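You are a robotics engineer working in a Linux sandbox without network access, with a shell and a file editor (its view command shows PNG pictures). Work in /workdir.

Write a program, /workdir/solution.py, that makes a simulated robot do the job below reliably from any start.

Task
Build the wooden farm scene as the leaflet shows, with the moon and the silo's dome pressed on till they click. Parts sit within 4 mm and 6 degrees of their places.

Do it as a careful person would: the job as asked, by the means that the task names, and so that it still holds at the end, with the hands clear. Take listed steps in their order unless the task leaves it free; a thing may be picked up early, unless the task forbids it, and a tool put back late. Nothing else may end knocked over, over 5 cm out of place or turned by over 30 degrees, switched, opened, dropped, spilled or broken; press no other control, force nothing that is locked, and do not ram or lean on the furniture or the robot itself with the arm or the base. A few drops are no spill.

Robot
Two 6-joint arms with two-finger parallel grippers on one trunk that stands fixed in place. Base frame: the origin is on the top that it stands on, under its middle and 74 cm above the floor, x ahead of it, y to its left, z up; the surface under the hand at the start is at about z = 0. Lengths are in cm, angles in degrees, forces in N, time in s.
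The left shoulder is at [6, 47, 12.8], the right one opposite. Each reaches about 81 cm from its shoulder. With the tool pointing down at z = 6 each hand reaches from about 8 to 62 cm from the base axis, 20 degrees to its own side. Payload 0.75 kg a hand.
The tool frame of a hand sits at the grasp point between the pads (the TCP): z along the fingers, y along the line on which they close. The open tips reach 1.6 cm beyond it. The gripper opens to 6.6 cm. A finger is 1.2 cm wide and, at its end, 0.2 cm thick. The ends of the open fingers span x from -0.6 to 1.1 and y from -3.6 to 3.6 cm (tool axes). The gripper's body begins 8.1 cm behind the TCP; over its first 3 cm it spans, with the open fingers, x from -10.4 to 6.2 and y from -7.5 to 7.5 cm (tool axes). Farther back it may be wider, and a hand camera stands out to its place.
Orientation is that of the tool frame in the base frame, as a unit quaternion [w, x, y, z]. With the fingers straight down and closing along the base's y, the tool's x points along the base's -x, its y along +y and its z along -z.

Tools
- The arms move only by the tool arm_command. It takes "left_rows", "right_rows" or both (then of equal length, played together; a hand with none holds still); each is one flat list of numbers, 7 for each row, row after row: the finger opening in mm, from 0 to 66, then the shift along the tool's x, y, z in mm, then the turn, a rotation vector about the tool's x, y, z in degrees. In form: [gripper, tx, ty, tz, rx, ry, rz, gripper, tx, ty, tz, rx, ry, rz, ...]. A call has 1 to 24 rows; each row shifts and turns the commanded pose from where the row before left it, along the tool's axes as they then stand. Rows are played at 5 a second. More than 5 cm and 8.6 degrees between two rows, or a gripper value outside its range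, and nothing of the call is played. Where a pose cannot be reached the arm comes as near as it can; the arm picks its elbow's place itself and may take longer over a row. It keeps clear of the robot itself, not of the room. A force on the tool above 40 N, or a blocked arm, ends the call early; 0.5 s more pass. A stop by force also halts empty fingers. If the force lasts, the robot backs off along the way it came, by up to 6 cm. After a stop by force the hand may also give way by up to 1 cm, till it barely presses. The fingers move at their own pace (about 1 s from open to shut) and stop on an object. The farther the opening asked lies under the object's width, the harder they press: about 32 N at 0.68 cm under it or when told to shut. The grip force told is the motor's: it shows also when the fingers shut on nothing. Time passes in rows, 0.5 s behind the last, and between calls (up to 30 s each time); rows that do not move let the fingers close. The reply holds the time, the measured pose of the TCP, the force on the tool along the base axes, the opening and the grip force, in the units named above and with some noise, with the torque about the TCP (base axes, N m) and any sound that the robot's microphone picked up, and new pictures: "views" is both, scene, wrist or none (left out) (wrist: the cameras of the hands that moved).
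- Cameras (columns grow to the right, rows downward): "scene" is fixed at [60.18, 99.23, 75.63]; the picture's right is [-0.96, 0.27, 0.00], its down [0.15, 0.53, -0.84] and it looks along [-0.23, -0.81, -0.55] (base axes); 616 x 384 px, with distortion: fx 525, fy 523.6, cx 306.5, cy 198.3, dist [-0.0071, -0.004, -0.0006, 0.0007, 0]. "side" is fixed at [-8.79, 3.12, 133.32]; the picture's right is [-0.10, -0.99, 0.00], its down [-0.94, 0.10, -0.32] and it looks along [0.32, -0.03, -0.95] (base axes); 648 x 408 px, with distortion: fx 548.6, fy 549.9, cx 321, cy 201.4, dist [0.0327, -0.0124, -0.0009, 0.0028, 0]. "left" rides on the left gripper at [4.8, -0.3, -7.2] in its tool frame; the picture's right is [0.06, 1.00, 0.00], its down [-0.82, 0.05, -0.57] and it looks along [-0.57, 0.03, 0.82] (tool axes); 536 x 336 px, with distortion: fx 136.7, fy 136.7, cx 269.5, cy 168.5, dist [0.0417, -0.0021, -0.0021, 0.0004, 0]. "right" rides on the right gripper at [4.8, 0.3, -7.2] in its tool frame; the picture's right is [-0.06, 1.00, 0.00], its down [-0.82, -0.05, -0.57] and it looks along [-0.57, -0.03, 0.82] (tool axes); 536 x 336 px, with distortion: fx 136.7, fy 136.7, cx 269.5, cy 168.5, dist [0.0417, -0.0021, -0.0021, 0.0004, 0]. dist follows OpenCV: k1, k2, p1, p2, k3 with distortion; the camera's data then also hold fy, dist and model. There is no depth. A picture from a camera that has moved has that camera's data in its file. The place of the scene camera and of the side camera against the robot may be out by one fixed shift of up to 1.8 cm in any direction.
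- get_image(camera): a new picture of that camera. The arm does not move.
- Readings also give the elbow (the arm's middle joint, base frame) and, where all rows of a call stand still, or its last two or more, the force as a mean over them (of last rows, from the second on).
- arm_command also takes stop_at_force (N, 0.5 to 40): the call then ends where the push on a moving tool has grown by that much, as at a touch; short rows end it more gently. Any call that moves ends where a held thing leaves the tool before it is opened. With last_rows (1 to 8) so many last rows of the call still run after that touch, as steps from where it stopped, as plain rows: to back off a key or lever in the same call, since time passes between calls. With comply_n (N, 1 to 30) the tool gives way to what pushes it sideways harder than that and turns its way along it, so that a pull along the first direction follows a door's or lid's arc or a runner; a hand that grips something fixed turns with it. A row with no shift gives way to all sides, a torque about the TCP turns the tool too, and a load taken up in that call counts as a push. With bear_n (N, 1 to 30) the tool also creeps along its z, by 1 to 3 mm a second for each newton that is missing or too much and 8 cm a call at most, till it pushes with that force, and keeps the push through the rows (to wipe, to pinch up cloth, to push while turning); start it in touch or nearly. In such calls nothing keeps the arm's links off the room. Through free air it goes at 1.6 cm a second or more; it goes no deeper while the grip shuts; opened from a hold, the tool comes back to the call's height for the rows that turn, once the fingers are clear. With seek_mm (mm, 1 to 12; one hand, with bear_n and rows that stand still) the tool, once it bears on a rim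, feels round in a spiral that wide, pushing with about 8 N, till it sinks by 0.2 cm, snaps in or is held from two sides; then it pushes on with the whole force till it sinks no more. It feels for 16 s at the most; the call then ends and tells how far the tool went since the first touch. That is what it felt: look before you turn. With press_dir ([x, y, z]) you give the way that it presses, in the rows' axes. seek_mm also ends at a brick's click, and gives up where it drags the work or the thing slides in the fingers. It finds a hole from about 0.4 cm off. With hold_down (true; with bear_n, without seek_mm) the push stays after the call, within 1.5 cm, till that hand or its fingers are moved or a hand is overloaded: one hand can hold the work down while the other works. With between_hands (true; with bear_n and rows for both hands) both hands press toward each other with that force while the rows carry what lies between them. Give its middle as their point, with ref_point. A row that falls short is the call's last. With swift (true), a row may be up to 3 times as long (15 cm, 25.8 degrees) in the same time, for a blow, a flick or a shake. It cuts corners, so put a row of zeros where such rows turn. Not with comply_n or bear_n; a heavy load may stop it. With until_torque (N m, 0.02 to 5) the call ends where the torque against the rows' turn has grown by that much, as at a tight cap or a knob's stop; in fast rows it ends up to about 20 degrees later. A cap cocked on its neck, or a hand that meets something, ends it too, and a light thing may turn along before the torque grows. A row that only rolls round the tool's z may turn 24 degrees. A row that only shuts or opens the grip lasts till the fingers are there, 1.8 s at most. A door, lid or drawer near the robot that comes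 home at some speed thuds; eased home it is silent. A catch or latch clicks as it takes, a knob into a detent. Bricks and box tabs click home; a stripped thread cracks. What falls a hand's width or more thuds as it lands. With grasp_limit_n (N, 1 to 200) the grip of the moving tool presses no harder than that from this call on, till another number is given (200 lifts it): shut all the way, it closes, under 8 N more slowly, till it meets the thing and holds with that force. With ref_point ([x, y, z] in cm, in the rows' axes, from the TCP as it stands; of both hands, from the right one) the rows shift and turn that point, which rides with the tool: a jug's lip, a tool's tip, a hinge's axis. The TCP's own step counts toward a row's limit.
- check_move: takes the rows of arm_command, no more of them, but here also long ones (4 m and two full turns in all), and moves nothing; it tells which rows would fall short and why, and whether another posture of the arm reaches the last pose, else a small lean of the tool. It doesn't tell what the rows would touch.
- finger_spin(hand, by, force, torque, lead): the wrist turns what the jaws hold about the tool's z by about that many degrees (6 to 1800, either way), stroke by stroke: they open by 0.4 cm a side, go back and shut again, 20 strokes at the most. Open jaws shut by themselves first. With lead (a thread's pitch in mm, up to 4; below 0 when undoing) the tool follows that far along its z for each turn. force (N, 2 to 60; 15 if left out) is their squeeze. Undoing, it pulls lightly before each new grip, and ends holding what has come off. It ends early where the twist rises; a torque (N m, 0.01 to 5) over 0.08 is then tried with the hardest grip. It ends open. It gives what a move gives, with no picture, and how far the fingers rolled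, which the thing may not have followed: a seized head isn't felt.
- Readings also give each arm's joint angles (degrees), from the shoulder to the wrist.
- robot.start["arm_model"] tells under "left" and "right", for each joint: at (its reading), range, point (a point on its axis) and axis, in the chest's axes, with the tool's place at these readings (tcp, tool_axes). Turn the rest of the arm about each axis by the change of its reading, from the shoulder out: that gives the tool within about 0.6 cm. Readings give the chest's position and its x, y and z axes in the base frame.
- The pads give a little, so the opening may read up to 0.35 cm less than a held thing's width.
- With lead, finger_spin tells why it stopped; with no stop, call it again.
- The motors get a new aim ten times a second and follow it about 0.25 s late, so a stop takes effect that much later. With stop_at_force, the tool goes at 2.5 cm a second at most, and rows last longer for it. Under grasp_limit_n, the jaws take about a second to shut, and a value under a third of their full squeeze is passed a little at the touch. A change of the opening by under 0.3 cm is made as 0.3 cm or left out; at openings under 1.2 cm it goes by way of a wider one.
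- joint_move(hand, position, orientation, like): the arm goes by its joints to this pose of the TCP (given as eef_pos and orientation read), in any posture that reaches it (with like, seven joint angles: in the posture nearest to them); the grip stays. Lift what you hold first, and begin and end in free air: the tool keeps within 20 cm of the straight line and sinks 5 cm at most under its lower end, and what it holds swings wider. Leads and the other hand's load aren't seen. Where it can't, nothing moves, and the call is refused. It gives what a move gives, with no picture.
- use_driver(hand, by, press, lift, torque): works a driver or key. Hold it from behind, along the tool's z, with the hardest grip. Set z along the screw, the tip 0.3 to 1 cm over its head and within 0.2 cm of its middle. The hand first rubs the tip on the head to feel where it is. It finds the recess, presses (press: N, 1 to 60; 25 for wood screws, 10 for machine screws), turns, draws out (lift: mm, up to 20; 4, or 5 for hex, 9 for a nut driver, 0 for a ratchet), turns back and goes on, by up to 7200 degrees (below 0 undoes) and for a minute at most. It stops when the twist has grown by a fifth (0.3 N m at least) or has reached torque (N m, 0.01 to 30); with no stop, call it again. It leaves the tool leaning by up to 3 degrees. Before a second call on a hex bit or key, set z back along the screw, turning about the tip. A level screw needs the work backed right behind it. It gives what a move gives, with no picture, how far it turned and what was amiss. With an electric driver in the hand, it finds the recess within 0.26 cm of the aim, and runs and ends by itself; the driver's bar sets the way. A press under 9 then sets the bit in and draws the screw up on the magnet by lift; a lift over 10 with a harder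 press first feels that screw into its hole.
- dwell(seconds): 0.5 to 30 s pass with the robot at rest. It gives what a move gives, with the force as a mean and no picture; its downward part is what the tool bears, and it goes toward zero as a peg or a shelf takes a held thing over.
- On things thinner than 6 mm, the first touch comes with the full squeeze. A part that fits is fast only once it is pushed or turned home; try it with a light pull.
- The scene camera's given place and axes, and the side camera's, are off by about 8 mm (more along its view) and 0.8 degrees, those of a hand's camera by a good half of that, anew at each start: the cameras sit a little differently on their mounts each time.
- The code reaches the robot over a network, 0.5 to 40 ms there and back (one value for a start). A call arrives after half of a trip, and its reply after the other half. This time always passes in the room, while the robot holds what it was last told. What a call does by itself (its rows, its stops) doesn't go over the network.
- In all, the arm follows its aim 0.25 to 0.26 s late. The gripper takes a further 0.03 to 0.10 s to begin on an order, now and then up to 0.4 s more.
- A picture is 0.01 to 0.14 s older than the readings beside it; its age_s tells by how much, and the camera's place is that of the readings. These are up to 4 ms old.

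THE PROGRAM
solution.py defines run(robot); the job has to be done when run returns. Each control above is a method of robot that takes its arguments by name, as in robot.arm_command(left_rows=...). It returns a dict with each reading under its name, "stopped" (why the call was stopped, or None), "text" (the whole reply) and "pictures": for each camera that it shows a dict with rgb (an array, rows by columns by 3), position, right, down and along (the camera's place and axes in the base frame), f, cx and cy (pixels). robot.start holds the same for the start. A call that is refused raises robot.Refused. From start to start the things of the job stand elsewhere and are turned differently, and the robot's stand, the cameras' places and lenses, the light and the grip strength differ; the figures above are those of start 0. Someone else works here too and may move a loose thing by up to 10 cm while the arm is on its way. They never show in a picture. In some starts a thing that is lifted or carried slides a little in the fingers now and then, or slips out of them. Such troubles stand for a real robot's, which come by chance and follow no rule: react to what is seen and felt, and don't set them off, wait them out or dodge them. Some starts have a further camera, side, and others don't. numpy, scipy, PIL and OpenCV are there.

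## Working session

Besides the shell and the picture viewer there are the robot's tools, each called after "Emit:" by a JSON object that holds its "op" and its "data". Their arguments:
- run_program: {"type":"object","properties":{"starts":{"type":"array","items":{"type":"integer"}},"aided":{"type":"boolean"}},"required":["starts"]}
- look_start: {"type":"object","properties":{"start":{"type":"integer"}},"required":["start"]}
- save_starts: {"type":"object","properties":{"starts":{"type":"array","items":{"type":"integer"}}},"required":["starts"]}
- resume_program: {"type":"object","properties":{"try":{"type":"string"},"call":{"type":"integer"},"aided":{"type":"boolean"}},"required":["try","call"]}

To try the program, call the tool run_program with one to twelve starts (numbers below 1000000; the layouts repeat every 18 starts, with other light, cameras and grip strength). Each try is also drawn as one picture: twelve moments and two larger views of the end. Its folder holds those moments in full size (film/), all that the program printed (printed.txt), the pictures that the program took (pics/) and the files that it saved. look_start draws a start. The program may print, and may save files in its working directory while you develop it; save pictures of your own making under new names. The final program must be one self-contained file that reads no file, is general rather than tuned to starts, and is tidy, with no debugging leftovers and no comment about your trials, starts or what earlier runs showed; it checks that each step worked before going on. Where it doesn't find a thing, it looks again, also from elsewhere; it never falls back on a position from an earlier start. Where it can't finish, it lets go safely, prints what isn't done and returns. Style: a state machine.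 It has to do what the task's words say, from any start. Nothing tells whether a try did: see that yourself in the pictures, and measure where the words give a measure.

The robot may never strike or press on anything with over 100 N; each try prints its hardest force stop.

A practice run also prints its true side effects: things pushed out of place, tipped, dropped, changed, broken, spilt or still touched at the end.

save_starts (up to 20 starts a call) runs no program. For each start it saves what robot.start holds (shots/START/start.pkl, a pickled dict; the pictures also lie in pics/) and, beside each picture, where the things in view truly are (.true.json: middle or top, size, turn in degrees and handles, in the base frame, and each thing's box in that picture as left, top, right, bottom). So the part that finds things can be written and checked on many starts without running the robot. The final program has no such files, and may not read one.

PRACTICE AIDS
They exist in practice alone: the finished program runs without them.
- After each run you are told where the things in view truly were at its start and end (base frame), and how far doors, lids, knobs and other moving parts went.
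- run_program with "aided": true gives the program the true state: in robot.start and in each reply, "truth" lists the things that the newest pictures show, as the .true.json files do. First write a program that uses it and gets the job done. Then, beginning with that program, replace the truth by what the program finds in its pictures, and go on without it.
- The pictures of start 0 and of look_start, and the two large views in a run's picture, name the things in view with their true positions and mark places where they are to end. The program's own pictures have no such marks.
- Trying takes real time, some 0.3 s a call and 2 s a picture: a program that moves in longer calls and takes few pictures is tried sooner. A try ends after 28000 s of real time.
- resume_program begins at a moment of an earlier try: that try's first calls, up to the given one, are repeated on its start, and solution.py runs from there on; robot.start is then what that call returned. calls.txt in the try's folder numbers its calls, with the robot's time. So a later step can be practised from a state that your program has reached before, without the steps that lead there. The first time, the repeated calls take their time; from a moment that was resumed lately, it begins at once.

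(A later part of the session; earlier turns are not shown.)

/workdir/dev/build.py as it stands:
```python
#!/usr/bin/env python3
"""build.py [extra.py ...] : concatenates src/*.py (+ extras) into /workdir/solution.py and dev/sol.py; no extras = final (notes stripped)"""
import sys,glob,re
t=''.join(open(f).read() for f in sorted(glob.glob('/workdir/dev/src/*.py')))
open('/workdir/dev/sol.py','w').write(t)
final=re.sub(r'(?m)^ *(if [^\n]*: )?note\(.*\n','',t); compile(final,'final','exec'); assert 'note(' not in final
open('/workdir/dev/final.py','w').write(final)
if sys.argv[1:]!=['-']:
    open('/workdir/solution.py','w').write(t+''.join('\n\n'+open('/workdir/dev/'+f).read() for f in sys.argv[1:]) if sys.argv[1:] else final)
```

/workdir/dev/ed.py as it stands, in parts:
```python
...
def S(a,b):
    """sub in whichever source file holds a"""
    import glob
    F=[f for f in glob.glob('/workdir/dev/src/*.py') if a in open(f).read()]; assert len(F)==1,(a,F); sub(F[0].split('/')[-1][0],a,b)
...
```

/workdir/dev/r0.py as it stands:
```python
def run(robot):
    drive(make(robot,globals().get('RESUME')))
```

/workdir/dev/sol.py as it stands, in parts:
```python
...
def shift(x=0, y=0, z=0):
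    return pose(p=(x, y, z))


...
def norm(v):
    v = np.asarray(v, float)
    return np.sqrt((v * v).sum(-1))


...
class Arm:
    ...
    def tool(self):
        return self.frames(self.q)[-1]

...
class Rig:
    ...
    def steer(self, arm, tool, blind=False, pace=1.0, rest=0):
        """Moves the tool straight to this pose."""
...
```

```bash
cd /workdir/dev; sed -n 1,188p src/h_job.py
```

```text
# ---------------------------------------------------------------- the job

State = Enum("State", """CALIBRATE SURVEY CHOOSE TURN LOCATE PLAN PICK EXAMINE HAND_OVER SET_DOWN CARRY INSERT RELEASE
                         PRESS CLAMP SQUEEZE CHECK INSPECT RECOVER GIVE_UP FINISH DONE""")
PATIENCE = 7


class Groping:
    """Where a seat is likely to be, around where it was seen, after the touches that missed it."""

    def __init__(self, middle=(0, 0)):
        self.spots = np.mgrid[-0.4:0.41:0.02, -0.4:0.41:0.02].transpose(1, 2, 0)
        self.odds = (1 + (norm(self.spots - middle) / 0.16) ** 2) ** -3

    def chances(self):
        chances = cv2.GaussianBlur(self.odds, (0, 0), 2.5)
        return chances / chances.max()

    def best(self):
        return self.spots.reshape(-1, 2)[self.chances().argmax()]

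    def worth(self, spot):
        return self.chances().flat[norm(self.spots - spot).argmin()]

    def missed(self, spot):
        self.odds *= 1 - 0.75 * np.exp(-0.5 * (norm(self.spots - spot) / 0.06) ** 2)


class Job:
    """The state machine: each state is the method of that name, which returns the next state.

    CALIBRATE, SURVEY                   find the arms' true joint angles, the plinth and the parts
    CHOOSE, TURN                        name the next part; first slide the plinth round to face the robot
    LOCATE, PLAN, PICK                  measure the part, choose the hands and take it
    EXAMINE                             look whether it has turned in the fingers
    HAND_OVER, SET_DOWN                 change the grasp, where none serves both to take and to put
    CARRY, INSERT, RELEASE, CHECK       seat it and look whether it sits right
    CLAMP, SQUEEZE                      put on the moon and make it click; PRESS makes the dome click
    INSPECT, FINISH                     look over the whole scene and park the arms
    RECOVER, GIVE_UP                    follow a step that did not work
    """

    def __init__(self, robot):
        self.scene = Scene()
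        self.plinth, self.parts = self.scene.plinth, self.scene.parts
        self.rig = Rig(robot, self.scene.bodies)
        self.arms = list(self.rig.arms.values())
        self.state, self.part, self.calibrated = State.CALIBRATE, None, False
        self.sightings, self.rechecked, self.setbacks, self.trouble = [], set(), Counter(), None
        self.views, self.viewer, self.taken_from = [], None, None
        self.way = self.take = self.put = self.spin = self.jaws = None

    def step(self):
        try:
            self.state = getattr(self, self.state.name.lower())()
        except Exception as mishap:
            note("SETBACK", self.state.name, self.part and self.part.name, mishap, "" if isinstance(mishap, Setback) else traceback.format_exc()[-700:])
            self.trouble = mishap if self.state is not State.RECOVER else self.trouble
            self.setbacks[self.part] += 1
            self.state = State.RECOVER if self.setbacks[self.part] <= PATIENCE else State.GIVE_UP

    def listen(self):
        """Whether the part has been heard to click."""
        self.part.clicked |= self.rig.heard and self.part.name in CLICKING
        self.rig.heard = False
        return self.part.clicked

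    @property
    def elsewhere(self):
        """By how many degrees to go round for a look, so that no two attempts see a part from the same side."""
        return (0, 30, -30, 60, -60)[self.setbacks[self.part] % 5]

    def sight(self, arm, shots):
        self.rig.park(self.rig.other(arm))
        outward = self.outward(arm, self.plinth.centre)
        for azimuth, slant, distance, roll in shots:
            if self.rig.face(arm, self.plinth.pose[:3, 3], heading(outward + azimuth, slant), distance, roll):
                guess = sight_plinth(self.rig.view(arm), self.plinth.shape, self.plinth.pose if self.sightings else None)
                if guess:
                    first = self.plinth.pose if self.sightings else guess.pose
                    self.sightings.append((arm, arm.motors, guess.edges[0]))
                    self.plinth.pose, misses = calibrate(self.arms, self.sightings, first)
                    if misses.max() > 0.6:
                        raise Setback("the views of the plinth do not agree")
        if sum(owner is arm for owner, _, _ in self.sightings) < 2:
            raise Setback("the plinth is not found")
        note("misses", misses.max(), len(misses))

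    def find_rack(self):
        scene = self.scene
        for arm, read, edges in self.sightings:
            edges.view.pose, edges.view.slack = arm.frames(read + arm.offsets)[-1] @ arm.mount, (0.04, 0.15)
        guess = sight_rack([edges.view for _, _, edges in self.sightings], self.parts, [(self.plinth.shape, self.plinth.pose)])
        note("rack", guess.quality, len(self.sightings))
        if guess.quality < 0.3:
            raise Setback("the boards are not found")
        for body in (scene.rack, scene.mat, scene.leaflet, scene.bag):
            body.pose = guess.pose
        for name, at in RACK.items():
            self.parts[name].pose = guess.pose @ shift(*at, MAT)

    def calibrate(self):
        """Looks at the plinth from many sides with both hands; where no picture shows it, they look across the table for it."""
        scene, rig = self.scene, self.rig
        patches = [green_patch(rig.view(arm, rig.robot.start["pictures"][arm.hand])) for arm in self.arms]
        area, place = max(patches, key=lambda patch: patch[0])
        self.plinth.pose = place if area > 60 and not self.setbacks else shift(35, self.elsewhere / 3, DECK)
        self.sightings = []
        for arm in self.arms[::-1]:
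            self.sight(arm, [(0, 15, 31, 0), (70, 35, 34, 80), (-70, 35, 34, -80), (0, 45, 38, 20)])
        self.find_rack()
        del scene.unseen[1:]
        for arm in self.arms:
            self.sight(arm, [(0, 0, 20, -100), (90, 40, 22, 0), (-90, 40, 22, 0), (0, 30, 21, 120)])
        self.find_rack()
        ground = scene.ground(pitch=2)
        for arm in self.arms:
            views = [edges.view for owner, _, edges in self.sightings if owner is arm]
            arm.tint = colour_cast(views, ground[ground[:, 2] == MAT], scene.things())
        self.calibrated = True
        return State.SURVEY

    def sweep(self, points, distance, most=14):
        """Views from about this distance that show each of these points twice, as far as so many views can."""
        rig, views, others = self.rig, [], self.scene.things()
        wanted, near = np.full(len(points), 2.0), norm(points[:, None] - points) < 11
        for _ in range(most):
            cluster = near[(near @ wanted ** 2).argmax()]
            if (wanted[cluster] ** 2).sum() < 10:
                break
            spot = np.average(points[cluster], 0, wanted[cluster] ** 2)
            arm = min(self.arms, key=lambda a: norm(a.shoulder - spot))
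            rig.park(rig.other(arm))
            way = heading(self.outward(arm, spot) + 50 * (-1) ** len(views) + self.elsewhere, 20)
            if rig.face(arm, spot, way, distance, shown=lambda eye: np.average(unhidden(eye, points[cluster], others), 0, wanted[cluster])):
                view = rig.view(arm)
                eye = view.pose[:3, 3]
                close = norm(points - eye) < 1.45 * distance
                wanted -= close * view.inside(view.project(points), 20) * unhidden(eye, points, view.screens + others, 0.3)
                views.append(view)
            wanted = np.maximum(wanted - 0.3 * cluster, 0)
        return views

    def survey(self):
        """Looks for the parts that have no known pose: first where they are likely to be, then all over the table."""
        scene, views = self.scene, []
        points = scene.ground(pitch=3) + 1.5 * EZ
        if self.part and self.part.last_seen is not None:
            likely = norm((points - self.part.last_seen)[:, :2]) < 16
        else:
            likely = apply(inv(scene.rack.pose), points)[:, 0] > 14
        for region, distance, least in ((likely, 26, PLAIN), (~likely, 26, PLAIN), (likely, 21, LIKE)):
            if scene.missing:
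                views += self.sweep(points[region], distance)
                scene.unseen = []
                scene.identify(views, least)
        if scene.missing:
            raise Setback(f"the {scene.missing[0].name} is not found")
        return State.CHOOSE

    @staticmethod
    def outward(arm, point):
        return np.arctan2(*(point - arm.shoulder)[1::-1]) / DEG

    @property
    def due(self):
        return [part for part in self.parts.values() if not part.seated]

    def choose(self):
        """The leaflet's next part; but first the plinth has to face the robot, and nothing may be left behind it."""
        self.part, *later = self.due or [None]
        if not self.part:
            return State.INSPECT
        if self.part.name == "sky" and abs(self.scene.askew) > SQUARE:
            self.part = next(iter(self.scene.swing()[1]), None)
        elif self.part.name == "sky":
            self.part = next((p for p in later if p.pose is not None and self.scene.shut_in(p, self.arms)), self.part)
        return State.LOCATE if self.part else State.TURN

    def find_plinth(self, views):
        """Measures the plinth anew. Returns by how many cm it has moved."""
        before = self.plinth.pose
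        if not self.scene.refind_plinth(views):
            raise Setback("the plinth is not where it was")
        return norm(apply(self.plinth.pose - before, self.plinth.shape.corners)).max()
```

```bash
cd /workdir/dev; sed -n 263,751p src/h_job.py
```

```text
    def lose(self):
        """Forgets where the part is; where it was only a poor match, that was probably something else."""
        part = self.part
        if part.doubtful:
            part.false_leads.append(part.centre)
        else:
            part.last_seen = part.centre
        part.pose, part.doubtful = None, False

    def look_around(self):
        part, scene = self.part, self.scene
        ground = scene.ground(part, scene.rack)
        merit, place = search(part, self.views, ground[norm((ground - part.centre)[:, :2]) < 15], scene.things(part))
        note("around", merit)
        self.lose()
        part.pose = place if merit > PLAIN else None
        raise Setback(f"the {part.name} is not where it was")

    def plan(self):
        """Chooses hands and grasps. Where there are none, the nearest loose block is set aside first.

        A block that keeps giving trouble in the hand is set down, to be looked at afresh.
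        """
        part = self.part
        if self.listen():
            raise Setback(f"the {part.name} has clicked but is not seen at its place")
        target = self.scene.target(part)
        for arm in self.arms if part.name == "moon" and part.carrier.seated else ():
            clamp = self.clamp_stance(self.rig.other(arm), [])
            if clamp:
                target.special[arm] = target.obstacles.plus(clamp.arm.bodies(clamp.arm.solve(clamp.tool), WIDEST))
        afresh = bool(self.scene.held) and (part.swivels or self.setbacks[part] > 2) and part.name not in SLOTS
        self.way = self.scene.way(part, self.arms, target, afresh or part is not self.due[0])
        self.setbacks[part] += bool(self.way and self.way.aside)
        beside = [p for p in self.due[1:] if p.name not in SLOTS and norm(p.centre - part.centre) < 9]
        if beside and not self.way and not self.scene.held and part is self.due[0] and 0 < self.setbacks[part] < PATIENCE:
            self.setbacks[part] += 1
            self.part = min(beside, key=lambda p: norm(p.centre - part.centre))
            return State.LOCATE
        if not self.way or self.setbacks[part] > PATIENCE:
            raise Setback(f"no hand can bring the {part.name} to its place")
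        self.take, self.put = self.way.take, self.way.put
        note("plan", self.take.arm.hand, self.put.arm.hand, self.way.aside, self.way.cost, self.put.grasp.pinch[0])
        return self.onward if self.scene.held else State.PICK

    @property
    def onward(self):
        return State.HAND_OVER if self.way.between else State.SET_DOWN if self.way.aside else State.CARRY

    def clamp_stance(self, arm, bodies, spots=((0, 0),)):
        """How this arm can get its fingers round the sky and one of these spots of the moon, clear of these bodies."""
        sky = self.parts["sky"]
        station = Station([sky.pose], Obstacles(self.scene.things(sky, self.parts["moon"]) + bodies), 0 * EZ)
        found = carries([arm], grasps(sky, [(apply(MOON_PEG, (*spot, 1)), EY, 4.2) for spot in spots]), [station])
        return found[0][1][0] if found else None

    def seize(self, stance):
        """Closes the fingers on the part, after a last look from just before it."""
        part, rig, arm, grasp = self.part, self.rig, stance.arm, stance.grasp
        rig.grip(arm, WIDEST)
        if not rig.travel(arm, arm.solve(part.pose @ grasp.tool @ shift(z=-STAND_OFF))):
            raise Setback(f"there is no way to the {part.name}")
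        rig.steer(arm, part.pose @ grasp.tool @ shift(z=-STAND_OFF))
        for view in self.views if arm is not self.viewer else ():
            view.slack = 0.3, 0.3
        guess = best_fit([rig.view(arm)] + self.views, part.shape, [part.pose], (0.3, 0.3, 0.1, 1, 1, 3), self.scene.things(part))
        note("again", guess.quality, guess.edges[0].borne_out, guess.edges[0].boldness.sum(), guess.change / DEGS)
        if guess.edges[0].borne_out < 0.3 * guess.edges[0].boldness.sum():
            raise Setback(f"the {part.name} is not where it was")
        tool = guess.pose @ grasp.tool
        rig.grip(arm, stance.opening)
        for back in (3.5, 2.2, 1.2, 0.5, 0):
            rig.steer(arm, tool @ shift(z=-back))
        rig.grip(arm, 0)
        note("grip", arm.width, gap(inv(tool) @ arm.tool, np.eye(4)) / DEGS)
        if abs(arm.width - grasp.width + 0.1) > 0.4:
            raise Setback(f"the fingers did not close on the {part.name}")
        arm.load, arm.grasp, arm.hold = part, grasp, squared(inv(arm.tool) @ guess.pose, inv(grasp.tool))
        self.scene.held, part.doubtful = part, False

    def let_go(self, arm, opening, tool=None):
        """Opens the hand and backs it out, as far as there is room behind it, from this pose or else from where it is."""
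        self.rig.relax(arm)
        tool = arm.tool if tool is None else tool
        self.rig.grip(arm, opening)
        arm.load = None
        fixed = Obstacles(self.scene.fixed)
        for backed in (tool @ shift(z=-back) for back in (0, 0.5, 1.5, 3, STAND_OFF)):
            if arm.reaches(backed) and fixed.clearance(arm.bodies(arm.solve(backed, within=False))[2:], 0.2) >= 0.2:
                self.rig.steer(arm, backed)

    def lift(self, arm, way):
        tool = arm.frames(arm.meant)[-1]
        for share in (0.12, 0.3, 0.5, 1):
            self.rig.steer(arm, shift(*way * share) @ tool, blind=True)

    def pick(self):
        arm = self.take.arm
        self.rig.park(self.rig.other(arm))
        self.part.pose = self.taken_from = self.take.place
        self.seize(self.take)
        self.lift(arm, LIFT)
        overhang = norm((self.part.centre - arm.tool[:3, 3])[:2])
        return State.EXAMINE if self.part.long and overhang > 3 else self.onward

    def side_view(self, arm, toward, also=()):
        """Lets the other hand look at what this one holds, across the fingers and somewhat this way. Returns both hands' views."""
        part, self.viewer = self.part, self.rig.other(arm)
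        side = arm.tool[:3, 1] * np.sign(arm.tool[:3, 1] @ (part.centre - self.viewer.shoulder))
        self.views = list(filter(None, [self.look_at(self.viewer, part, unit(side + 0.5 * toward), max(17, 2 * part.shape.radius), also)]))
        return self.views + [self.rig.view(arm)]

    def examine(self):
        """Looks how the part lies in the fingers, and lifts it till it is seen to hang free."""
        part, arm = self.part, next(arm for arm in self.arms if arm.load)
        before = arm.hold
        for _ in range(4):
            views = self.side_view(arm, -EZ, arm.bodies(arm.solve(shift(*LIFT) @ arm.tool, within=False)))
            if len(views) < 2:
                break
            with contextlib.suppress(Setback):
                self.find_in_hand(arm, views)
                if Obstacles(self.scene.things()).clearance([(part.shape, part.pose)], 0.5) >= 0.5:
                    break
            self.lift(arm, LIFT)
        self.rig.park(self.viewer)
        moved = norm(apply(arm.hold - before, part.shape.corners)).max()
        note("NB examined" if moved > 1 or _ else "examined", moved, _, len(views))
        return self.onward if self.way and moved < 1 else State.PLAN

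    def set_down(self):
        part, rig, arm = self.part, self.rig, self.put.arm
        tool = self.put.place @ inv(arm.hold)
        if not rig.travel(arm, arm.solve(shift(*LIFT) @ tool)):
            raise Setback(f"there is no way to a free spot for the {part.name}")
        for height in (2, 1, 0.5):
            rig.steer(arm, shift(z=height) @ tool)
        for height in np.arange(0.2, -1.3, -0.2):
            rig.steer(arm, shift(z=height) @ tool, blind=True)
            note("down", arm.lag)
            if arm.lag[2] < -0.4:
                break
        self.let_go(arm, self.put.opening)
        self.scene.held = None
        return State.CHOOSE

    def hand_over(self):
        rig, (giving, taking) = self.rig, self.way.between
        giver = giving.arm
        if not rig.travel(giver, giver.solve(giving.place @ inv(giver.hold))):
            raise Setback("there is no way to the other hand")
        self.find_in_hand(giver, self.side_view(giver, taking.tool[:3, 2]))
        self.seize(taking)
        self.let_go(giver, giving.opening)
        rig.park(giver)
        return State.PLAN if self.way.aside else State.CARRY

    def over(self, height, x=0, y=0):
        """The tool's pose with the held part this far above its seat."""
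        return self.part.goal @ shift(x, y, height) @ self.spin @ inv(self.put.arm.hold)

    def carry(self):
        part, rig, arm = self.part, self.rig, self.put.arm
        self.spin = inv(part.goal) @ self.put.place
        if not any(rig.travel(arm, arm.solve(self.over(part.depth + height))) for height in (3, 2.2, 1.5)):
            raise Setback(f"there is no way to the place of the {part.name}")
        for height in (min(2, self.offset[2] - part.depth), 1.3):
            rig.steer(arm, self.over(part.depth + height))
        return State.CLAMP if part.name == "moon" else State.INSERT

    def observe(self, before=None):
        """Brings the free hand's camera to where it sees the held part over its seat, and from another side than before."""
        def shown(eye):
            sides = [unit((point - part.centre)[:2]) for point in (eye, before.pose[:3, 3])] if before else (EX, -EX)
            return unhidden(eye, points, screens, 0.5 if part.swivels else 0.08).mean() * min(1, 0.3 + 0.7 * norm(sides[0] - sides[1]))

        part, arm = self.part, self.put.arm
        other = self.rig.other(arm)
        side = arm.tool[:3, 1] * [1, 1, 0]
        back = self.plinth.pose[:3, 1]
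        way = unit(side * np.sign(side @ (back + 0.5 * unit(part.centre - other.shoulder))) + 0.4 * back - 0.8 * EZ)
        way = apply(turn(EZ, self.elsewhere), way)
        screens = self.scene.things() + arm.bodies()
        points = part.shape.points[part.shape.points[:, 2] < (part.depth if part.swivels else np.inf)]
        points = apply(part.pose, points[::len(points) // 30])
        home = arm.bodies(arm.solve(self.over(0), within=False))
        middle = (part.centre + part.pose[:3, 3]) / 2
        if not self.rig.face(other, middle, way, 13 + 0.6 * part.shape.radius, shown=shown, also=home, room=2) and not before:
            raise Setback(f"the {part.name} cannot be seen at its place")

    def find_in_hand(self, arm, views):
        """Measures how the part lies in this hand: as before, unless the views tell otherwise. Returns a guess to refine."""
        part, others = self.part, self.scene.things()
        roll, pitch, axes = (4, 4, np.eye(3)) if part.swivels else (0.7, 1.2, [EY])
        firm, loose = (0.12, 0.04, 0.12, roll, pitch, roll), (0.4, 0.04, 0.4, roll, 5, roll)
        guess = best_fit(views, part.shape, [arm.tool @ arm.hold], firm, others, arm.tool)
        for reach, angles in [(0.3, (6, 12)), (0.9, (18, 36)), (1.5, range(27, 140, 12))][:3 if part.long else 2]:
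            slides = [shift(x, 0, z) for x, z in [(0, 0), *circle(0, 0, reach, 6)]]
            slides += [PAD @ turn(axis, way * angle) @ inv(PAD) for axis in axes for angle in angles for way in (1, -1)]
            moved = best_fit(views, part.shape, [arm.tool @ slide @ arm.hold for slide in slides], loose, others, arm.tool)
            note("stick", guess.quality, guess.expected, moved.quality, moved.expected)
            guess = moved if moved.quality > guess.quality + 0.05 and moved.borne_out > guess.borne_out else guess
            if guess.quality > (0.8 if part.swivels else 0.5):
                break
        note("in hand", guess.quality, guess.expected, gap(inv(arm.tool) @ guess.pose @ inv(arm.hold), np.eye(4)) / DEGS)
        if guess.quality < (0.4 if part.long else 0.28):
            raise Setback(f"the {part.name} is not seen in the hand")
        hold = inv(arm.tool) @ guess.pose
        arm.hold = hold if part.swivels else squared(hold, inv(arm.grasp.tool))
        part.pose = arm.tool @ arm.hold
        return Guess(part.shape, part.pose, firm, arm.tool)

    def measure(self, views, guess):
        """Fits a guess of the part together with what it goes onto."""
        def attempt(reaches):
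            under = {self.plinth: Guess(self.plinth.shape, self.plinth.pose, (0.4, 0.4, 0.15, 0.3, 0.3, 1))}
            under.setdefault(carrier, Guess(carrier.shape, carrier.pose, carrier.play, carrier.pose))
            return under, fit(views, list(under.values()), others + [(part.shape, part.pose)], reaches)

        part, carrier, scene = self.part, self.part.carrier, self.scene
        others = scene.things(part, carrier, self.plinth)
        under, places = max(map(attempt, APPROACHES), key=lambda found: sum(g.quality for g in found[0].values()))
        fit(views, [guess, *under.values()], others, (3, 2, 1.5), places=places)
        note("measure", guess.quality, guess.change / DEGS, *[x for g in under.values() for x in (g.quality, g.change / DEGS)][-2:])
        note("pq", under[self.plinth].quality, under[self.plinth].expected, under[part.carrier].quality, under[part.carrier].expected)
        if under[self.plinth].quality < 0.4 and self.find_plinth(views) > 0.5:
            raise Setback("the plinth has moved")
        for body, found in under.items():
            scene.move(body, found.pose)
        part.pose = guess.pose

    def both_views(self):
        views = [self.rig.view(self.put.arm), self.rig.view(self.rig.other(self.put.arm))]
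        views[0].slack, views[1].slack = (0.01, 0.03), (0.1, 0.25)
        return views

    def align(self, thoroughly=False):
        """Measures, with both cameras, the held part against what it goes onto; if thoroughly, also from a third side."""
        part, arm, views = self.part, self.put.arm, self.both_views()
        if thoroughly:
            self.observe(views[1])
            views = self.both_views() + views[1:]
        self.measure(views, self.find_in_hand(arm, views))
        arm.hold = inv(arm.tool) @ part.pose
        if part.swivels and trunk_evidence(part, views, self.scene.things()) < 0.65:
            raise Setback(f"the trunk of the {part.name} is not seen")
        home = arm.bodies(arm.solve(self.over(0), within=False))
        if not arm.reaches(self.over(0)) or Obstacles(self.scene.things()).clearance(home, 0.1) < -0.35:
            raise Setback(f"the {part.name} has shifted in the fingers")

    @property
    def offset(self):
        """Where the held part is in the axes of its seat."""
        return (inv(self.part.goal) @ self.part.pose)[:3, 3]

    def hover(self, groping):
        """Brings the part just over a likely spot."""
        part, rig, arm = self.part, self.rig, self.put.arm
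        spot, axes = groping.best(), part.goal[:3, :3]
        for height in (0.75, 0.45):
            rig.steer(arm, self.over(part.depth + height, *spot))
        for enough in np.linspace(0.85, 0.4, 8):
            height = self.offset[2] - part.depth
            bears = height < 0.02 or (enough < 0.8 and arm.lag @ axes[:, 2] < -0.25)
            if bears or (height < 0.24 and groping.worth(self.offset[:2]) > enough):
                break
            lowered = arm.solve(shift(*axes[:, 2] * 0.7 * min(0, 0.16 - height)) @ arm.tool, within=False)
            rig.follow(arm, [lowered + arm.nimble(part.pose[:3, 3]) @ axes[:, :2] @ (spot - self.offset[:2]) * 0.7])

    def sink(self):
        """Lowers the part till it bears, only lightly if that is on the rim; tells whether it is home."""
        part, rig, arm = self.part, self.rig, self.put.arm
        start, height, up = arm.tool, self.offset[2], part.goal[:3, 2]
        arm.meant = arm.q
        for aim in np.arange(max(part.depth - 0.3, height - 0.5), -0.9, -0.2):
            before = self.offset[2]
            rig.steer(arm, shift(*up * (aim - height)) @ start, blind=True)
            now = self.offset[2]
            enough = 0.3 if abs(now - part.depth + 0.01) < 0.06 else 0.45 if now < 0.2 else 0.8
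            if now - aim > enough + 0.3 * (before - now > 0.05):
                break
        return self.offset[2] < (0.45 if part.name == "dome" else 0.2)

    def gone_in(self):
        """Looks whether the part has sunk into its seat, rather than jammed or given way in the fingers."""
        arm = self.put.arm
        self.rig.relax(arm)
        views = self.both_views()
        with contextlib.suppress(Setback):
            self.measure(views, self.find_in_hand(arm, views))
        arm.hold = inv(arm.tool) @ self.part.pose
        note("gone in" if norm(self.offset) < 0.6 and self.part.misfit[1] < (10 if self.offset[2] < 0.35 else 4) else "NB not in", self.offset, *self.part.misfit)
        return norm(self.offset) < 0.6 and self.part.misfit[1] < (10 if self.offset[2] < 0.35 else 4)

    def insert(self):
        """Tries likely spots till the part sinks in, and begins afresh from another view after every few."""
        part, rig, arm = self.part, self.rig, self.put.arm
        self.observe()
        for series in range(3):
            # A sinking hand strays away from its shoulder.
            groping = Groping((0.08 if part.long else 0.04) * unit(apply(inv(part.goal), arm.shoulder)[:2]))
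            for touch in range(7):
                self.align(part.swivels or (series and not touch))
                self.hover(groping)
                spot = self.offset
                home = self.sink()
                note("hop", spot - [0, 0, part.depth], self.offset - [0, 0, part.depth])
                if home and self.gone_in():
                    return State.RELEASE
                if not home and self.offset[2] > part.depth + 0.5:
                    raise Setback(f"the {part.name} meets something above its place")
                if home and part.long:
                    # A board that tips on the rim leans toward its slot.
                    groping = Groping(groping.best() + (np.clip(part.pose[:3, 2] @ part.goal[:3, 0], -0.06, 0.06), 0))
                else:
                    groping.missed((spot + self.offset)[:2] / 2)
                rig.steer(arm, shift(*part.goal[:3, 2] * (part.depth + 1.1 - self.offset[2])) @ arm.tool, blind=True)
        raise Setback(f"the {part.name} does not go in")

    def press(self):
        """Sets both fingertips on the dome and pushes, harder and harder and straight down, till it clicks."""
        part, rig = self.part, self.rig
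        touches = [Grasp(shift(z=0.85) @ turn(EY, 180 + slant) @ shift(-0.3, 0, -1.3 - TIP), (None, EY, 1.3), abs(slant) / 8)
                   for slant in range(-12, 13, 4)]
        found = carries(self.arms, touches, [Station(part.goal @ part.turns, Obstacles(self.scene.things(part)), 0 * EZ)])
        if not found:
            raise Setback("no hand can press on the dome")
        arm, home = found[0][1][0].arm, found[0][1][0].tool
        rig.park(rig.other(arm))
        if not rig.travel(arm, arm.solve(home @ shift(z=-STAND_OFF))):
            raise Setback("there is no way to the dome")
        rig.grip(arm, touches[0].width)
        for height in (3.5, 2.2, 1.4, 0.9, 0.5):
            rig.steer(arm, shift(z=height) @ home)
        while not self.listen() and arm.lag[2] > -9 and arm.force[2] < 35 and norm(gap(home, arm.tool)[:3]) < 0.9:
            drift = gap(home, arm.tool)
            rig.steer(arm, nudge(arm.frames(arm.meant)[-1], 0.7 * drift * [1, 1, 0, 1, 1, 1] - [0, 0, 0.4, 0, 0, 0]), blind=True)
            note("press", gap(arm.tool, home)[:3], arm.lag, arm.force, arm.width)
        note("NB snap" if part.clicked else "NB no snap", round(arm.lag[2], 1), arm.force[2])
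        for height in (0.5, 2, STAND_OFF):
            rig.steer(arm, shift(z=height) @ home, blind=True)
        rig.grip(arm, WIDEST)
        if not part.clicked:
            raise Setback("the dome does not click")
        return State.CHECK

    def straddle(self, stance):
        if not stance or not self.rig.travel(stance.arm, stance.arm.solve(stance.tool @ shift(z=-8))):
            raise Setback("a hand cannot get round the moon")
        self.rig.grip(stance.arm, WIDEST)
        for back in (8, 5, 3, 1.5, 0.6, 0):
            self.rig.steer(stance.arm, stance.tool @ shift(z=-back))
        return stance

    def clamp(self):
        """The moon tips the sky back in its slot, and the free hand closes gently on the two, till the peg enters."""
        part, sky, rig, arm = self.part, self.part.carrier, self.rig, self.put.arm
        helper = rig.other(arm)
        for _ in range(3):
            self.observe()
            self.align()
            sky.pose = sky.pose @ turn(EX, -1.5 - gap(inv(sky.goal) @ sky.pose, np.eye(4))[3] / DEG)
            rig.steer(arm, self.over(part.depth + 0.9))
            self.jaws = self.straddle(self.clamp_stance(helper, arm.bodies(arm.solve(self.over(0), within=False))))
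            groping = Groping((0, -0.02))
            for _ in range(6):
                self.hover(groping)
                spot = self.offset
                for opening in (2.9, 2.55, 2.2):
                    rig.grip(helper, opening)
                note("hop", spot - [0, 0, part.depth], helper.width)
                if helper.width < 2.3:
                    return State.SQUEEZE
                groping.missed(spot[:2])
                rig.grip(helper, self.jaws.opening)
                rig.steer(arm, self.over(part.depth + 0.9), blind=True)
            rig.steer(arm, self.over(part.depth + 1.6))
            self.let_go(helper, self.jaws.opening, self.jaws.tool)
            sky.pose = sky.pose @ turn(EX, 1.5)
        raise Setback("the moon does not go onto its peg")

    def squeeze(self):
        """Presses the moon and the sky together between the fingers, if need be of both hands, so that the plinth feels no push."""
        rig, arm, helper = self.rig, self.put.arm, self.jaws.arm
        rig.grip(helper, 0)
        note("clamped" if self.listen() else "NB no snap", helper.width)
        self.let_go(arm, self.put.opening)
        self.scene.held = None
        if not self.listen():
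            second = self.straddle(self.clamp_stance(arm, helper.bodies(), circle(0, 0, 1.3, 8)))
            rig.grip(arm, 0)
            note("NB second", self.listen(), arm.width, helper.width)
            self.let_go(arm, second.opening, second.tool)
        self.let_go(helper, self.jaws.opening, self.jaws.tool)
        self.part.carrier.pose = self.part.carrier.goal
        return State.CHECK

    def release(self):
        self.let_go(self.put.arm, self.put.opening, self.over(self.offset[2]))
        self.scene.held = None
        return State.CHECK

    def check(self):
        part, views = self.part, self.both_views()
        guess = best_fit(views, part.shape, [part.goal @ self.spin, part.pose], (0.3, 0.3, 0.5, 4, 4, 4), self.scene.things(part))
        self.measure(views, guess)
        note("CHECK", guess.quality, self.offset, *part.misfit)
        if not self.listen() and part.perched:
            return State.PRESS
        if not part.sits_right or (guess.quality < 0.35 and not part.clicked):
            raise Setback(f"the {part.name} does not sit right")
        part.seated = True
        return State.CHOOSE

    def inspect(self):
        """Looks over the finished scene; a part that is not plainly at its place becomes due again, and so gets a close look."""
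        rig, scene, views = self.rig, self.scene, []
        for arm in self.arms:
            rig.park(rig.other(arm))
            for azimuth, slant in ((self.outward(arm, self.plinth.centre), 45), (yaw_of(self.plinth.pose) + 90, 25)):
                if rig.face(arm, self.plinth.centre + 4 * EZ, heading(azimuth, slant), 24):
                    views.append(rig.view(arm))
        self.find_plinth(views)
        for part in self.parts.values():
            guess = best_fit(views, part.shape, [part.pose @ turn(EZ, yaw) for yaw in (0, -3, 3)], part.play, scene.things(part), part.pose)
            note("NB final" if guess.quality < 0.45 else "final", part.name, guess.quality, guess.expected, gap(inv(part.goal) @ guess.pose, np.eye(4)) / DEGS)
            part.pose = guess.pose
            least = 0.25 if part in self.rechecked else 0.53
            part.seated = part.clicked or guess.expected < 15 or (guess.quality > least and part.twist < 5.7)
            if not part.seated:
                self.part = part
                self.rechecked.add(part)
                raise Setback(f"the {part.name} is no longer at its place")
        return State.FINISH

    def recover(self):
        """Backs the hands out after a step that did not work, and takes the job up again."""
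        rig, part, self.way = self.rig, self.part, None
        for arm in self.arms:
            if arm.load and (self.listen() or not arm.holding):
                arm.load = None
        holders = [arm for arm in self.arms if arm.load]
        if self.scene.held and not holders:
            self.scene.held, part.pose = None, part.goal if part.misfit[0] < 3 else self.taken_from
        for arm in sorted(self.arms, key=lambda a: a in holders):
            if rig.obstacles(arm).clearance(arm.bodies(hold=arm.carried)) < 1:
                if arm in holders and (len(holders) == 1 or arm is self.put.arm):
                    rig.relax(arm)
                    self.lift(arm, 2.5 * (part.goal[:3, 2] if part.misfit[0] < 3 else EZ))
                else:
                    self.let_go(arm, arm.width + 0.8)
        if self.calibrated:
            self.scene.refind_plinth([rig.view(arm) for arm in self.arms])
        if part and part.doubtful:
            self.lose()
        if part:
            return State.EXAMINE if holders else State.LOCATE
        return State.SURVEY if self.calibrated else State.CALIBRATE

    def give_up(self):
        """Says what is left, and sets down what is held: in a clearing, or else on what lies under it."""
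        print(f"Stopped because {self.trouble}. Not done: {', '.join(part.name for part in self.due) or 'the last look'}.")
            self.recover()
            way = self.scene.held and self.scene.way_out(self.part, self.arms)
            if way:
                self.put = way.put
                self.set_down()
        for arm in self.arms:
                while arm.load and arm.lag[2] > -0.8:
                    self.rig.steer(arm, shift(z=-0.5) @ arm.frames(arm.meant)[-1], blind=True)
                if arm.load:
                    self.let_go(arm, arm.width + 1)
        return State.FINISH

    def finish(self):
        for arm in 2 * self.arms:
                self.rig.park(arm)
        return State.DONE


def run(robot):
    job = Job(robot)
    while job.state is not State.DONE:
        job.step()
```

```bash
cd /workdir/dev; cat src/e_rig.py; grep -n "def lag" -B1 -A6 src/c_arm.py
```

```text
# ---------------------------------------------------------------- moving and looking

class Setback(Exception):
    """A step did not work; the job may try it again."""


def camera_pose(picture):
    u, _, v = np.linalg.svd(np.array([picture["right"], picture["down"], picture["along"]]).T)
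    return pose(u @ v, picture["position"])


def heading(azimuth, slant):
    """A direction that leans by slant from straight down toward azimuth."""
    return turn(EZ, azimuth)[:3, :3] @ turn(EY, -slant)[:3, :3] @ -EZ


SIGHT = turn(EY, -10)
GAZES = np.array([turn(EZ, azimuth) @ turn(EY, 180 - slant) @ turn(EZ, roll) for slant in (0, 15, 30, 42, 54, 66, 78, 90)
                  for azimuth in range(0, 360, 15 if slant > 20 else 45 if slant else 360) for roll in range(0, 360, 20)])


class Rig:
    """The two arms, their cameras and the ways to move them. surroundings() lists what stands about."""

    def __init__(self, robot, surroundings):
        self.robot, self.surroundings = robot, surroundings
        self.arms = {hand: Arm(hand, robot.start) for hand in HANDS}
        self.heard = False
        for hand, arm in self.arms.items():
            arm.mount = arm.given_mount = inv(arm.told) @ camera_pose(robot.start["pictures"][hand])
            arm.tint = np.zeros(3)
            robot.joint_move(hand=hand, position=robot.start[hand + "_eef_pos"], orientation=robot.start[hand + "_orientation"])

    def other(self, arm):
        return self.arms[OTHER[arm.hand]]

    def obstacles(self, arm):
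        other = self.other(arm)
        return Obstacles(self.surroundings() + other.bodies(hold=other.carried))

    def command(self, arm, rows):
        """Plays rows; tells whether all of them were played as given."""
        reply = self.robot.arm_command(**{arm.hand + "_rows": [float(v) for row in rows for v in row]})
        self.heard |= "snap" in reply["text"]
        for each in self.arms.values():
            each.read(reply)
        whole = not (reply["stopped"] or "out of reach" in reply["text"])
        if not whole:
            arm.take_aim(arm.motors)
            arm.meant = arm.q
        return whole

    def play(self, arm, aims, pace=3.5, rest=1):
        """Leads the motors through these aims, with at most pace cm to a row."""
        rows, passed = [], []
        for start, end in zip([arm.aim] + aims, aims):
            count, excess = 0, 1.1
            while excess > 1:
                count = int(count * excess) + 1
                joints = np.linspace(start, end, count + 1)
                poses = [arm.frames(q)[-1] for q in joints]
                steps = np.array([gap(inv(a) @ b, np.eye(4)) for a, b in zip(poses, poses[1:])])
                excess = max(norm(steps[:, :3]).max(), norm(steps[:, 3:]).max() / (2.3 * DEG), np.abs(end - start).max() / count / 3) / pace
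            rows += [[10 * arm.opening, *(10 * step[:3]), *(step[3:] / DEG)] for step in steps]
            passed += list(joints[1:])
        rows += [[10 * arm.opening, 0, 0, 0, 0, 0, 0]] * rest
        passed += [passed[-1] if passed else arm.aim] * rest
        for k in range(0, len(rows), 24):
            for aim in passed[k:k + 24]:
                arm.take_aim(aim)
            if not self.command(arm, rows[k:k + 24]):
                return False
        return True

    def follow(self, arm, path, blind=False, pace=3.5, rest=0):
        """Leads the joints along path, allowing for sag and friction; if blind, the lag that they have is not made up for."""
        start = arm.meant if blind else arm.q
        sag, drag, aims = arm.aim - arm.drag - start, arm.drag, []
        for a, b in zip([start, *path], path):
            drag, before = np.where(np.abs(b - a) > 0.04 + 0.15 * arm.friction, arm.friction * np.sign(b - a), drag), drag
            aims += [q + sag + drag for q in ((a, b) if np.abs(drag - before).max() > 0.3 else (b,))]
        arm.meant = path[-1]
        if not self.play(arm, aims, pace, rest):
            raise Setback(f"the {arm.hand} arm was stopped on its way")

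    def steer(self, arm, tool, blind=False, pace=1.0, rest=0):
        """Moves the tool straight to this pose."""
        start = arm.frames(arm.meant if blind else arm.q)[-1]
        way = gap(tool, start)
        count = int(max(norm(way[:3]), 15 * norm(way[3:])) / pace) + 1
        poses = np.array([nudge(start, way * (k + 1) / count) for k in range(count)])
        if not arm.reaches(poses):
            raise Setback(f"the {arm.hand} arm cannot reach there")
        self.follow(arm, arm.solve(poses, within=False), blind, pace + 1, rest)

    def relax(self, arm):
        """Takes back the part of the aim that only presses."""
        self.play(arm, [arm.aim - arm.meant + arm.q], rest=0)
        arm.meant = arm.q

    def grip(self, arm, opening):
        """Moves the fingers, and waits till they are still."""
        opening = float(np.clip(opening, 0, WIDEST))
        if opening != arm.opening:
            arm.opening = opening
            for _ in range(4):
                before = arm.width
                self.play(arm, [], rest=2)
                if abs(arm.width - before) < 0.03:
                    break

    def travel(self, arm, goal, first=True):
        """Takes the arm through free air to these joints, if need be after parking the idle arm; tells whether there was a way."""
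        if np.isnan(goal).any():
            return False
        obstacles, other = self.obstacles(arm), self.other(arm)
        path = route(arm, goal, obstacles, ROOM) or route(arm, goal, obstacles, 0.6 * ROOM)
        crowded = not path or Obstacles(other.bodies()).clearance(arm.bodies(goal, hold=arm.carried)) < 1.5
        if crowded and first and other.opening > 0 and not other.parked and self.travel(other, PARKED, False):
            note("NB parked other")
            return self.travel(arm, goal, False)
        if not path: note("NB hard route", arm.hand)
        path = path or route(arm, goal, obstacles, 0.6 * ROOM, 1) or route(arm, goal, obstacles, 0.4 * ROOM, 2)
        if not path:
            return False
        last = ([arm.q] + path)[-2] - goal
        self.follow(arm, path[:-1] + [goal + last * min(0.5, 5 / (norm(last * REACH_PER_DEGREE) + 1e-6))], rest=1)
        self.follow(arm, [goal], pace=1.5, rest=2)
        return True

    def park(self, arm):
        if not arm.parked and not self.travel(arm, PARKED):
            raise Setback(f"the {arm.hand} arm has no way out")
        if not arm.load:
            self.grip(arm, WIDEST)

    def view(self, arm, picture=None):
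        picture = picture or self.robot.get_image(camera=arm.hand)["pictures"][arm.hand]
        screens = arm.bodies()[:2] + self.other(arm).bodies()
        return View(picture, arm.tool @ arm.mount, screens, arm.tint)

    def face(self, arm, target, way, distance, roll=None, shown=None, also=(), room=3.0):
        """Brings the camera to where it sees target from about this way and distance; tells whether it could.

        shown(eye) may give the share of the subject that is in sight; also are further bodies to keep clear of.
        """
        ranges = np.repeat([1, 1.25, 1.6], len(GAZES))
        tools = np.tile(GAZES @ inv(SIGHT), (3, 1, 1))
        sights = np.tile(GAZES[:, :3, 2], (3, 1))
        eyes = target - sights * distance * ranges[:, None]
        tools[:, :3, 3] = eyes - tools[:, :3, :3] @ arm.mount[:3, 3]
        joints = arm.solve(tools)
        cost = strain(joints) + 2 * np.log(ranges) + 3 * norm(sights - unit(way)) ** 2 + norm(joints - arm.q) / 400
        if roll is not None:
            cost += ((joints[:, 5] - roll) / 60) ** 2
        other = self.other(arm)
        obstacles = Obstacles(self.surroundings() + other.bodies(hold=other.carried) + list(also))
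        options, seen = [], {}
        for k in np.argsort(cost):
            if not np.isfinite(cost[k]) or (len(options) >= 4 and cost[k] > sorted(options)[3][0]):
                break
            key = tuple(eyes[k].round())
            if key not in seen:
                seen[key] = shown(eyes[k]) if shown else 1
            if seen[key] > 0.2 and obstacles.clearance(arm.bodies(joints[k], WIDEST), room, room) >= room:
                options.append((cost[k] + 4 * (1 - seen[key]), k))
        arrived = any(self.travel(arm, joints[k]) for _, k in sorted(options)[:4])
        if arrived:
            self.grip(arm, WIDEST)
        return arrived


def calibrate(arms, sightings, plinth):
    """Finds the joint offsets, the camera mounts and the plinth's pose that fit all sightings (arm, read joints, edges).

    Returns the plinth's pose and each sighting's typical miss in pixels.
    """
    spread = np.array(([3] * 6 + [0.4] * 3 + [0.5 * DEG] * 3) * 2 + [10, 10, 0.1, 0.1 * DEG, 0.1 * DEG, 20 * DEG])
    plinth = level(plinth, DECK)

    def misses(x):
        x = x * spread
        for arm, own in zip(arms, x[:24].reshape(2, 12)):
            arm.offsets, arm.mount = own[:6], nudge(arm.given_mount, own[6:])
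        place = nudge(plinth, x[24:])
        return [((e.view.project(apply(place, e.own), arm.frames(read + arm.offsets)[-1] @ arm.mount) - e.at) * e.across).sum(1) - e.miss
                for arm, read, e in sightings]

    weights = 0.5 * np.concatenate([np.sqrt(e.weight * (np.abs(e.left) < 0.8)) for _, _, e in sightings])
    x = least_squares(lambda x: np.concatenate([np.concatenate(misses(x)) * weights, x]), np.zeros(30), method="lm", ftol=1e-4).x
    return nudge(plinth, (x * spread)[24:]), np.array([np.median(np.abs(miss)) for miss in misses(x)])
58-    @property
59:    def lag(self):
60-        """How far the tool is kept from where it is meant to be."""
61-        return self.frames(self.meant)[-1][:3, 3] - self.tool[:3, 3]
62-
63-    @property
64-    def friction(self):
65-        """The degrees by which each motor's aim has to lead before the joint moves."""
```

```bash
cd /workdir/dev; python3 - <<'E'
from ed import *
S('''"""Takes the plinth by its back edge and slides it round, as far as one grasp allows; once it has stuck, with that edge raised."""''','''"""Takes the plinth by its back edge and slides it round, as far as one grasp allows or till it sticks."""''')
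S('''        rise, stuck = 0.6 * (self.setbacks[None] % 2), False
''','''        stuck = False
''')
S('''arm.tool[2, 3] > tool[2, 3] + rise + 0.4:''','''arm.tool[2, 3] > tool[2, 3] + 0.4:''')
S('''rig.steer(arm, shift(z=rise) @ place @ grasp, blind=True)''','''rig.steer(arm, place @ grasp, blind=True)''')
S('''norm(arm.lag) > 2.3''','''norm(arm.lag) > 2.8''')
E
python3 build.py H.py r0.py; cd ..; python3 -c "import solution"; cat dev/b; cat dev/n
```

```text
#!/usr/bin/env python3
import sys,glob,re
for d in sorted(glob.glob('/workdir/runs/%s*'%(sys.argv[1] if sys.argv[1:] else sorted(glob.glob('/workdir/runs/*'))[-1].split('/')[-1][:3]))):
    o=[];h=0
    try: T=open(d+'/notes.txt').read().split('\n')
    except OSError: continue
    for l in T:
        w=l.replace('[',' ').replace(']',' ').split()
        if not w: continue
        if w[0]=='==': part=' '.join(w[2:-4]); sh=''.join(x[0] for x in part.split())+part[-1]*('f' in part) if ' ' in part else part[:3]; call=w[-3]
        if w[0]=='found' and float(w[2 if w[2][0] in '0-' else 3])<.6: o.append('?'+' '.join(w[1:]))
        if w[0]=='plan': pl=w[1][0]+w[2][0]*(w[1]!=w[2]); o+=[sh+':aside']*(w[3]=='True')
        if w[0]=='hop': h+=1
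        if w[0]=='CHECK': o.append(f'{sh}:{pl}{h}'+(f'({w[1]} {w[-2]} {w[-1]})' if float(w[1])<.45 or float(w[-2])>.2 or float(w[-1])>3 else '')); h=0
        if w[0] in('SETBACK','SKIP','STOPPED','NB'): o.append(f'<{call} '+' '.join(w[w[0]=='SETBACK':])[:70]+'>')
        if re.match(r'\w*(Error|Exception)',l): o.append('!!'+l[:150])
    print(d.split('/')[-1],*o,'calls',call)
cat $(ls -d /workdir/runs/${1}*|tail -1)/notes.txt | tr -s " "
```

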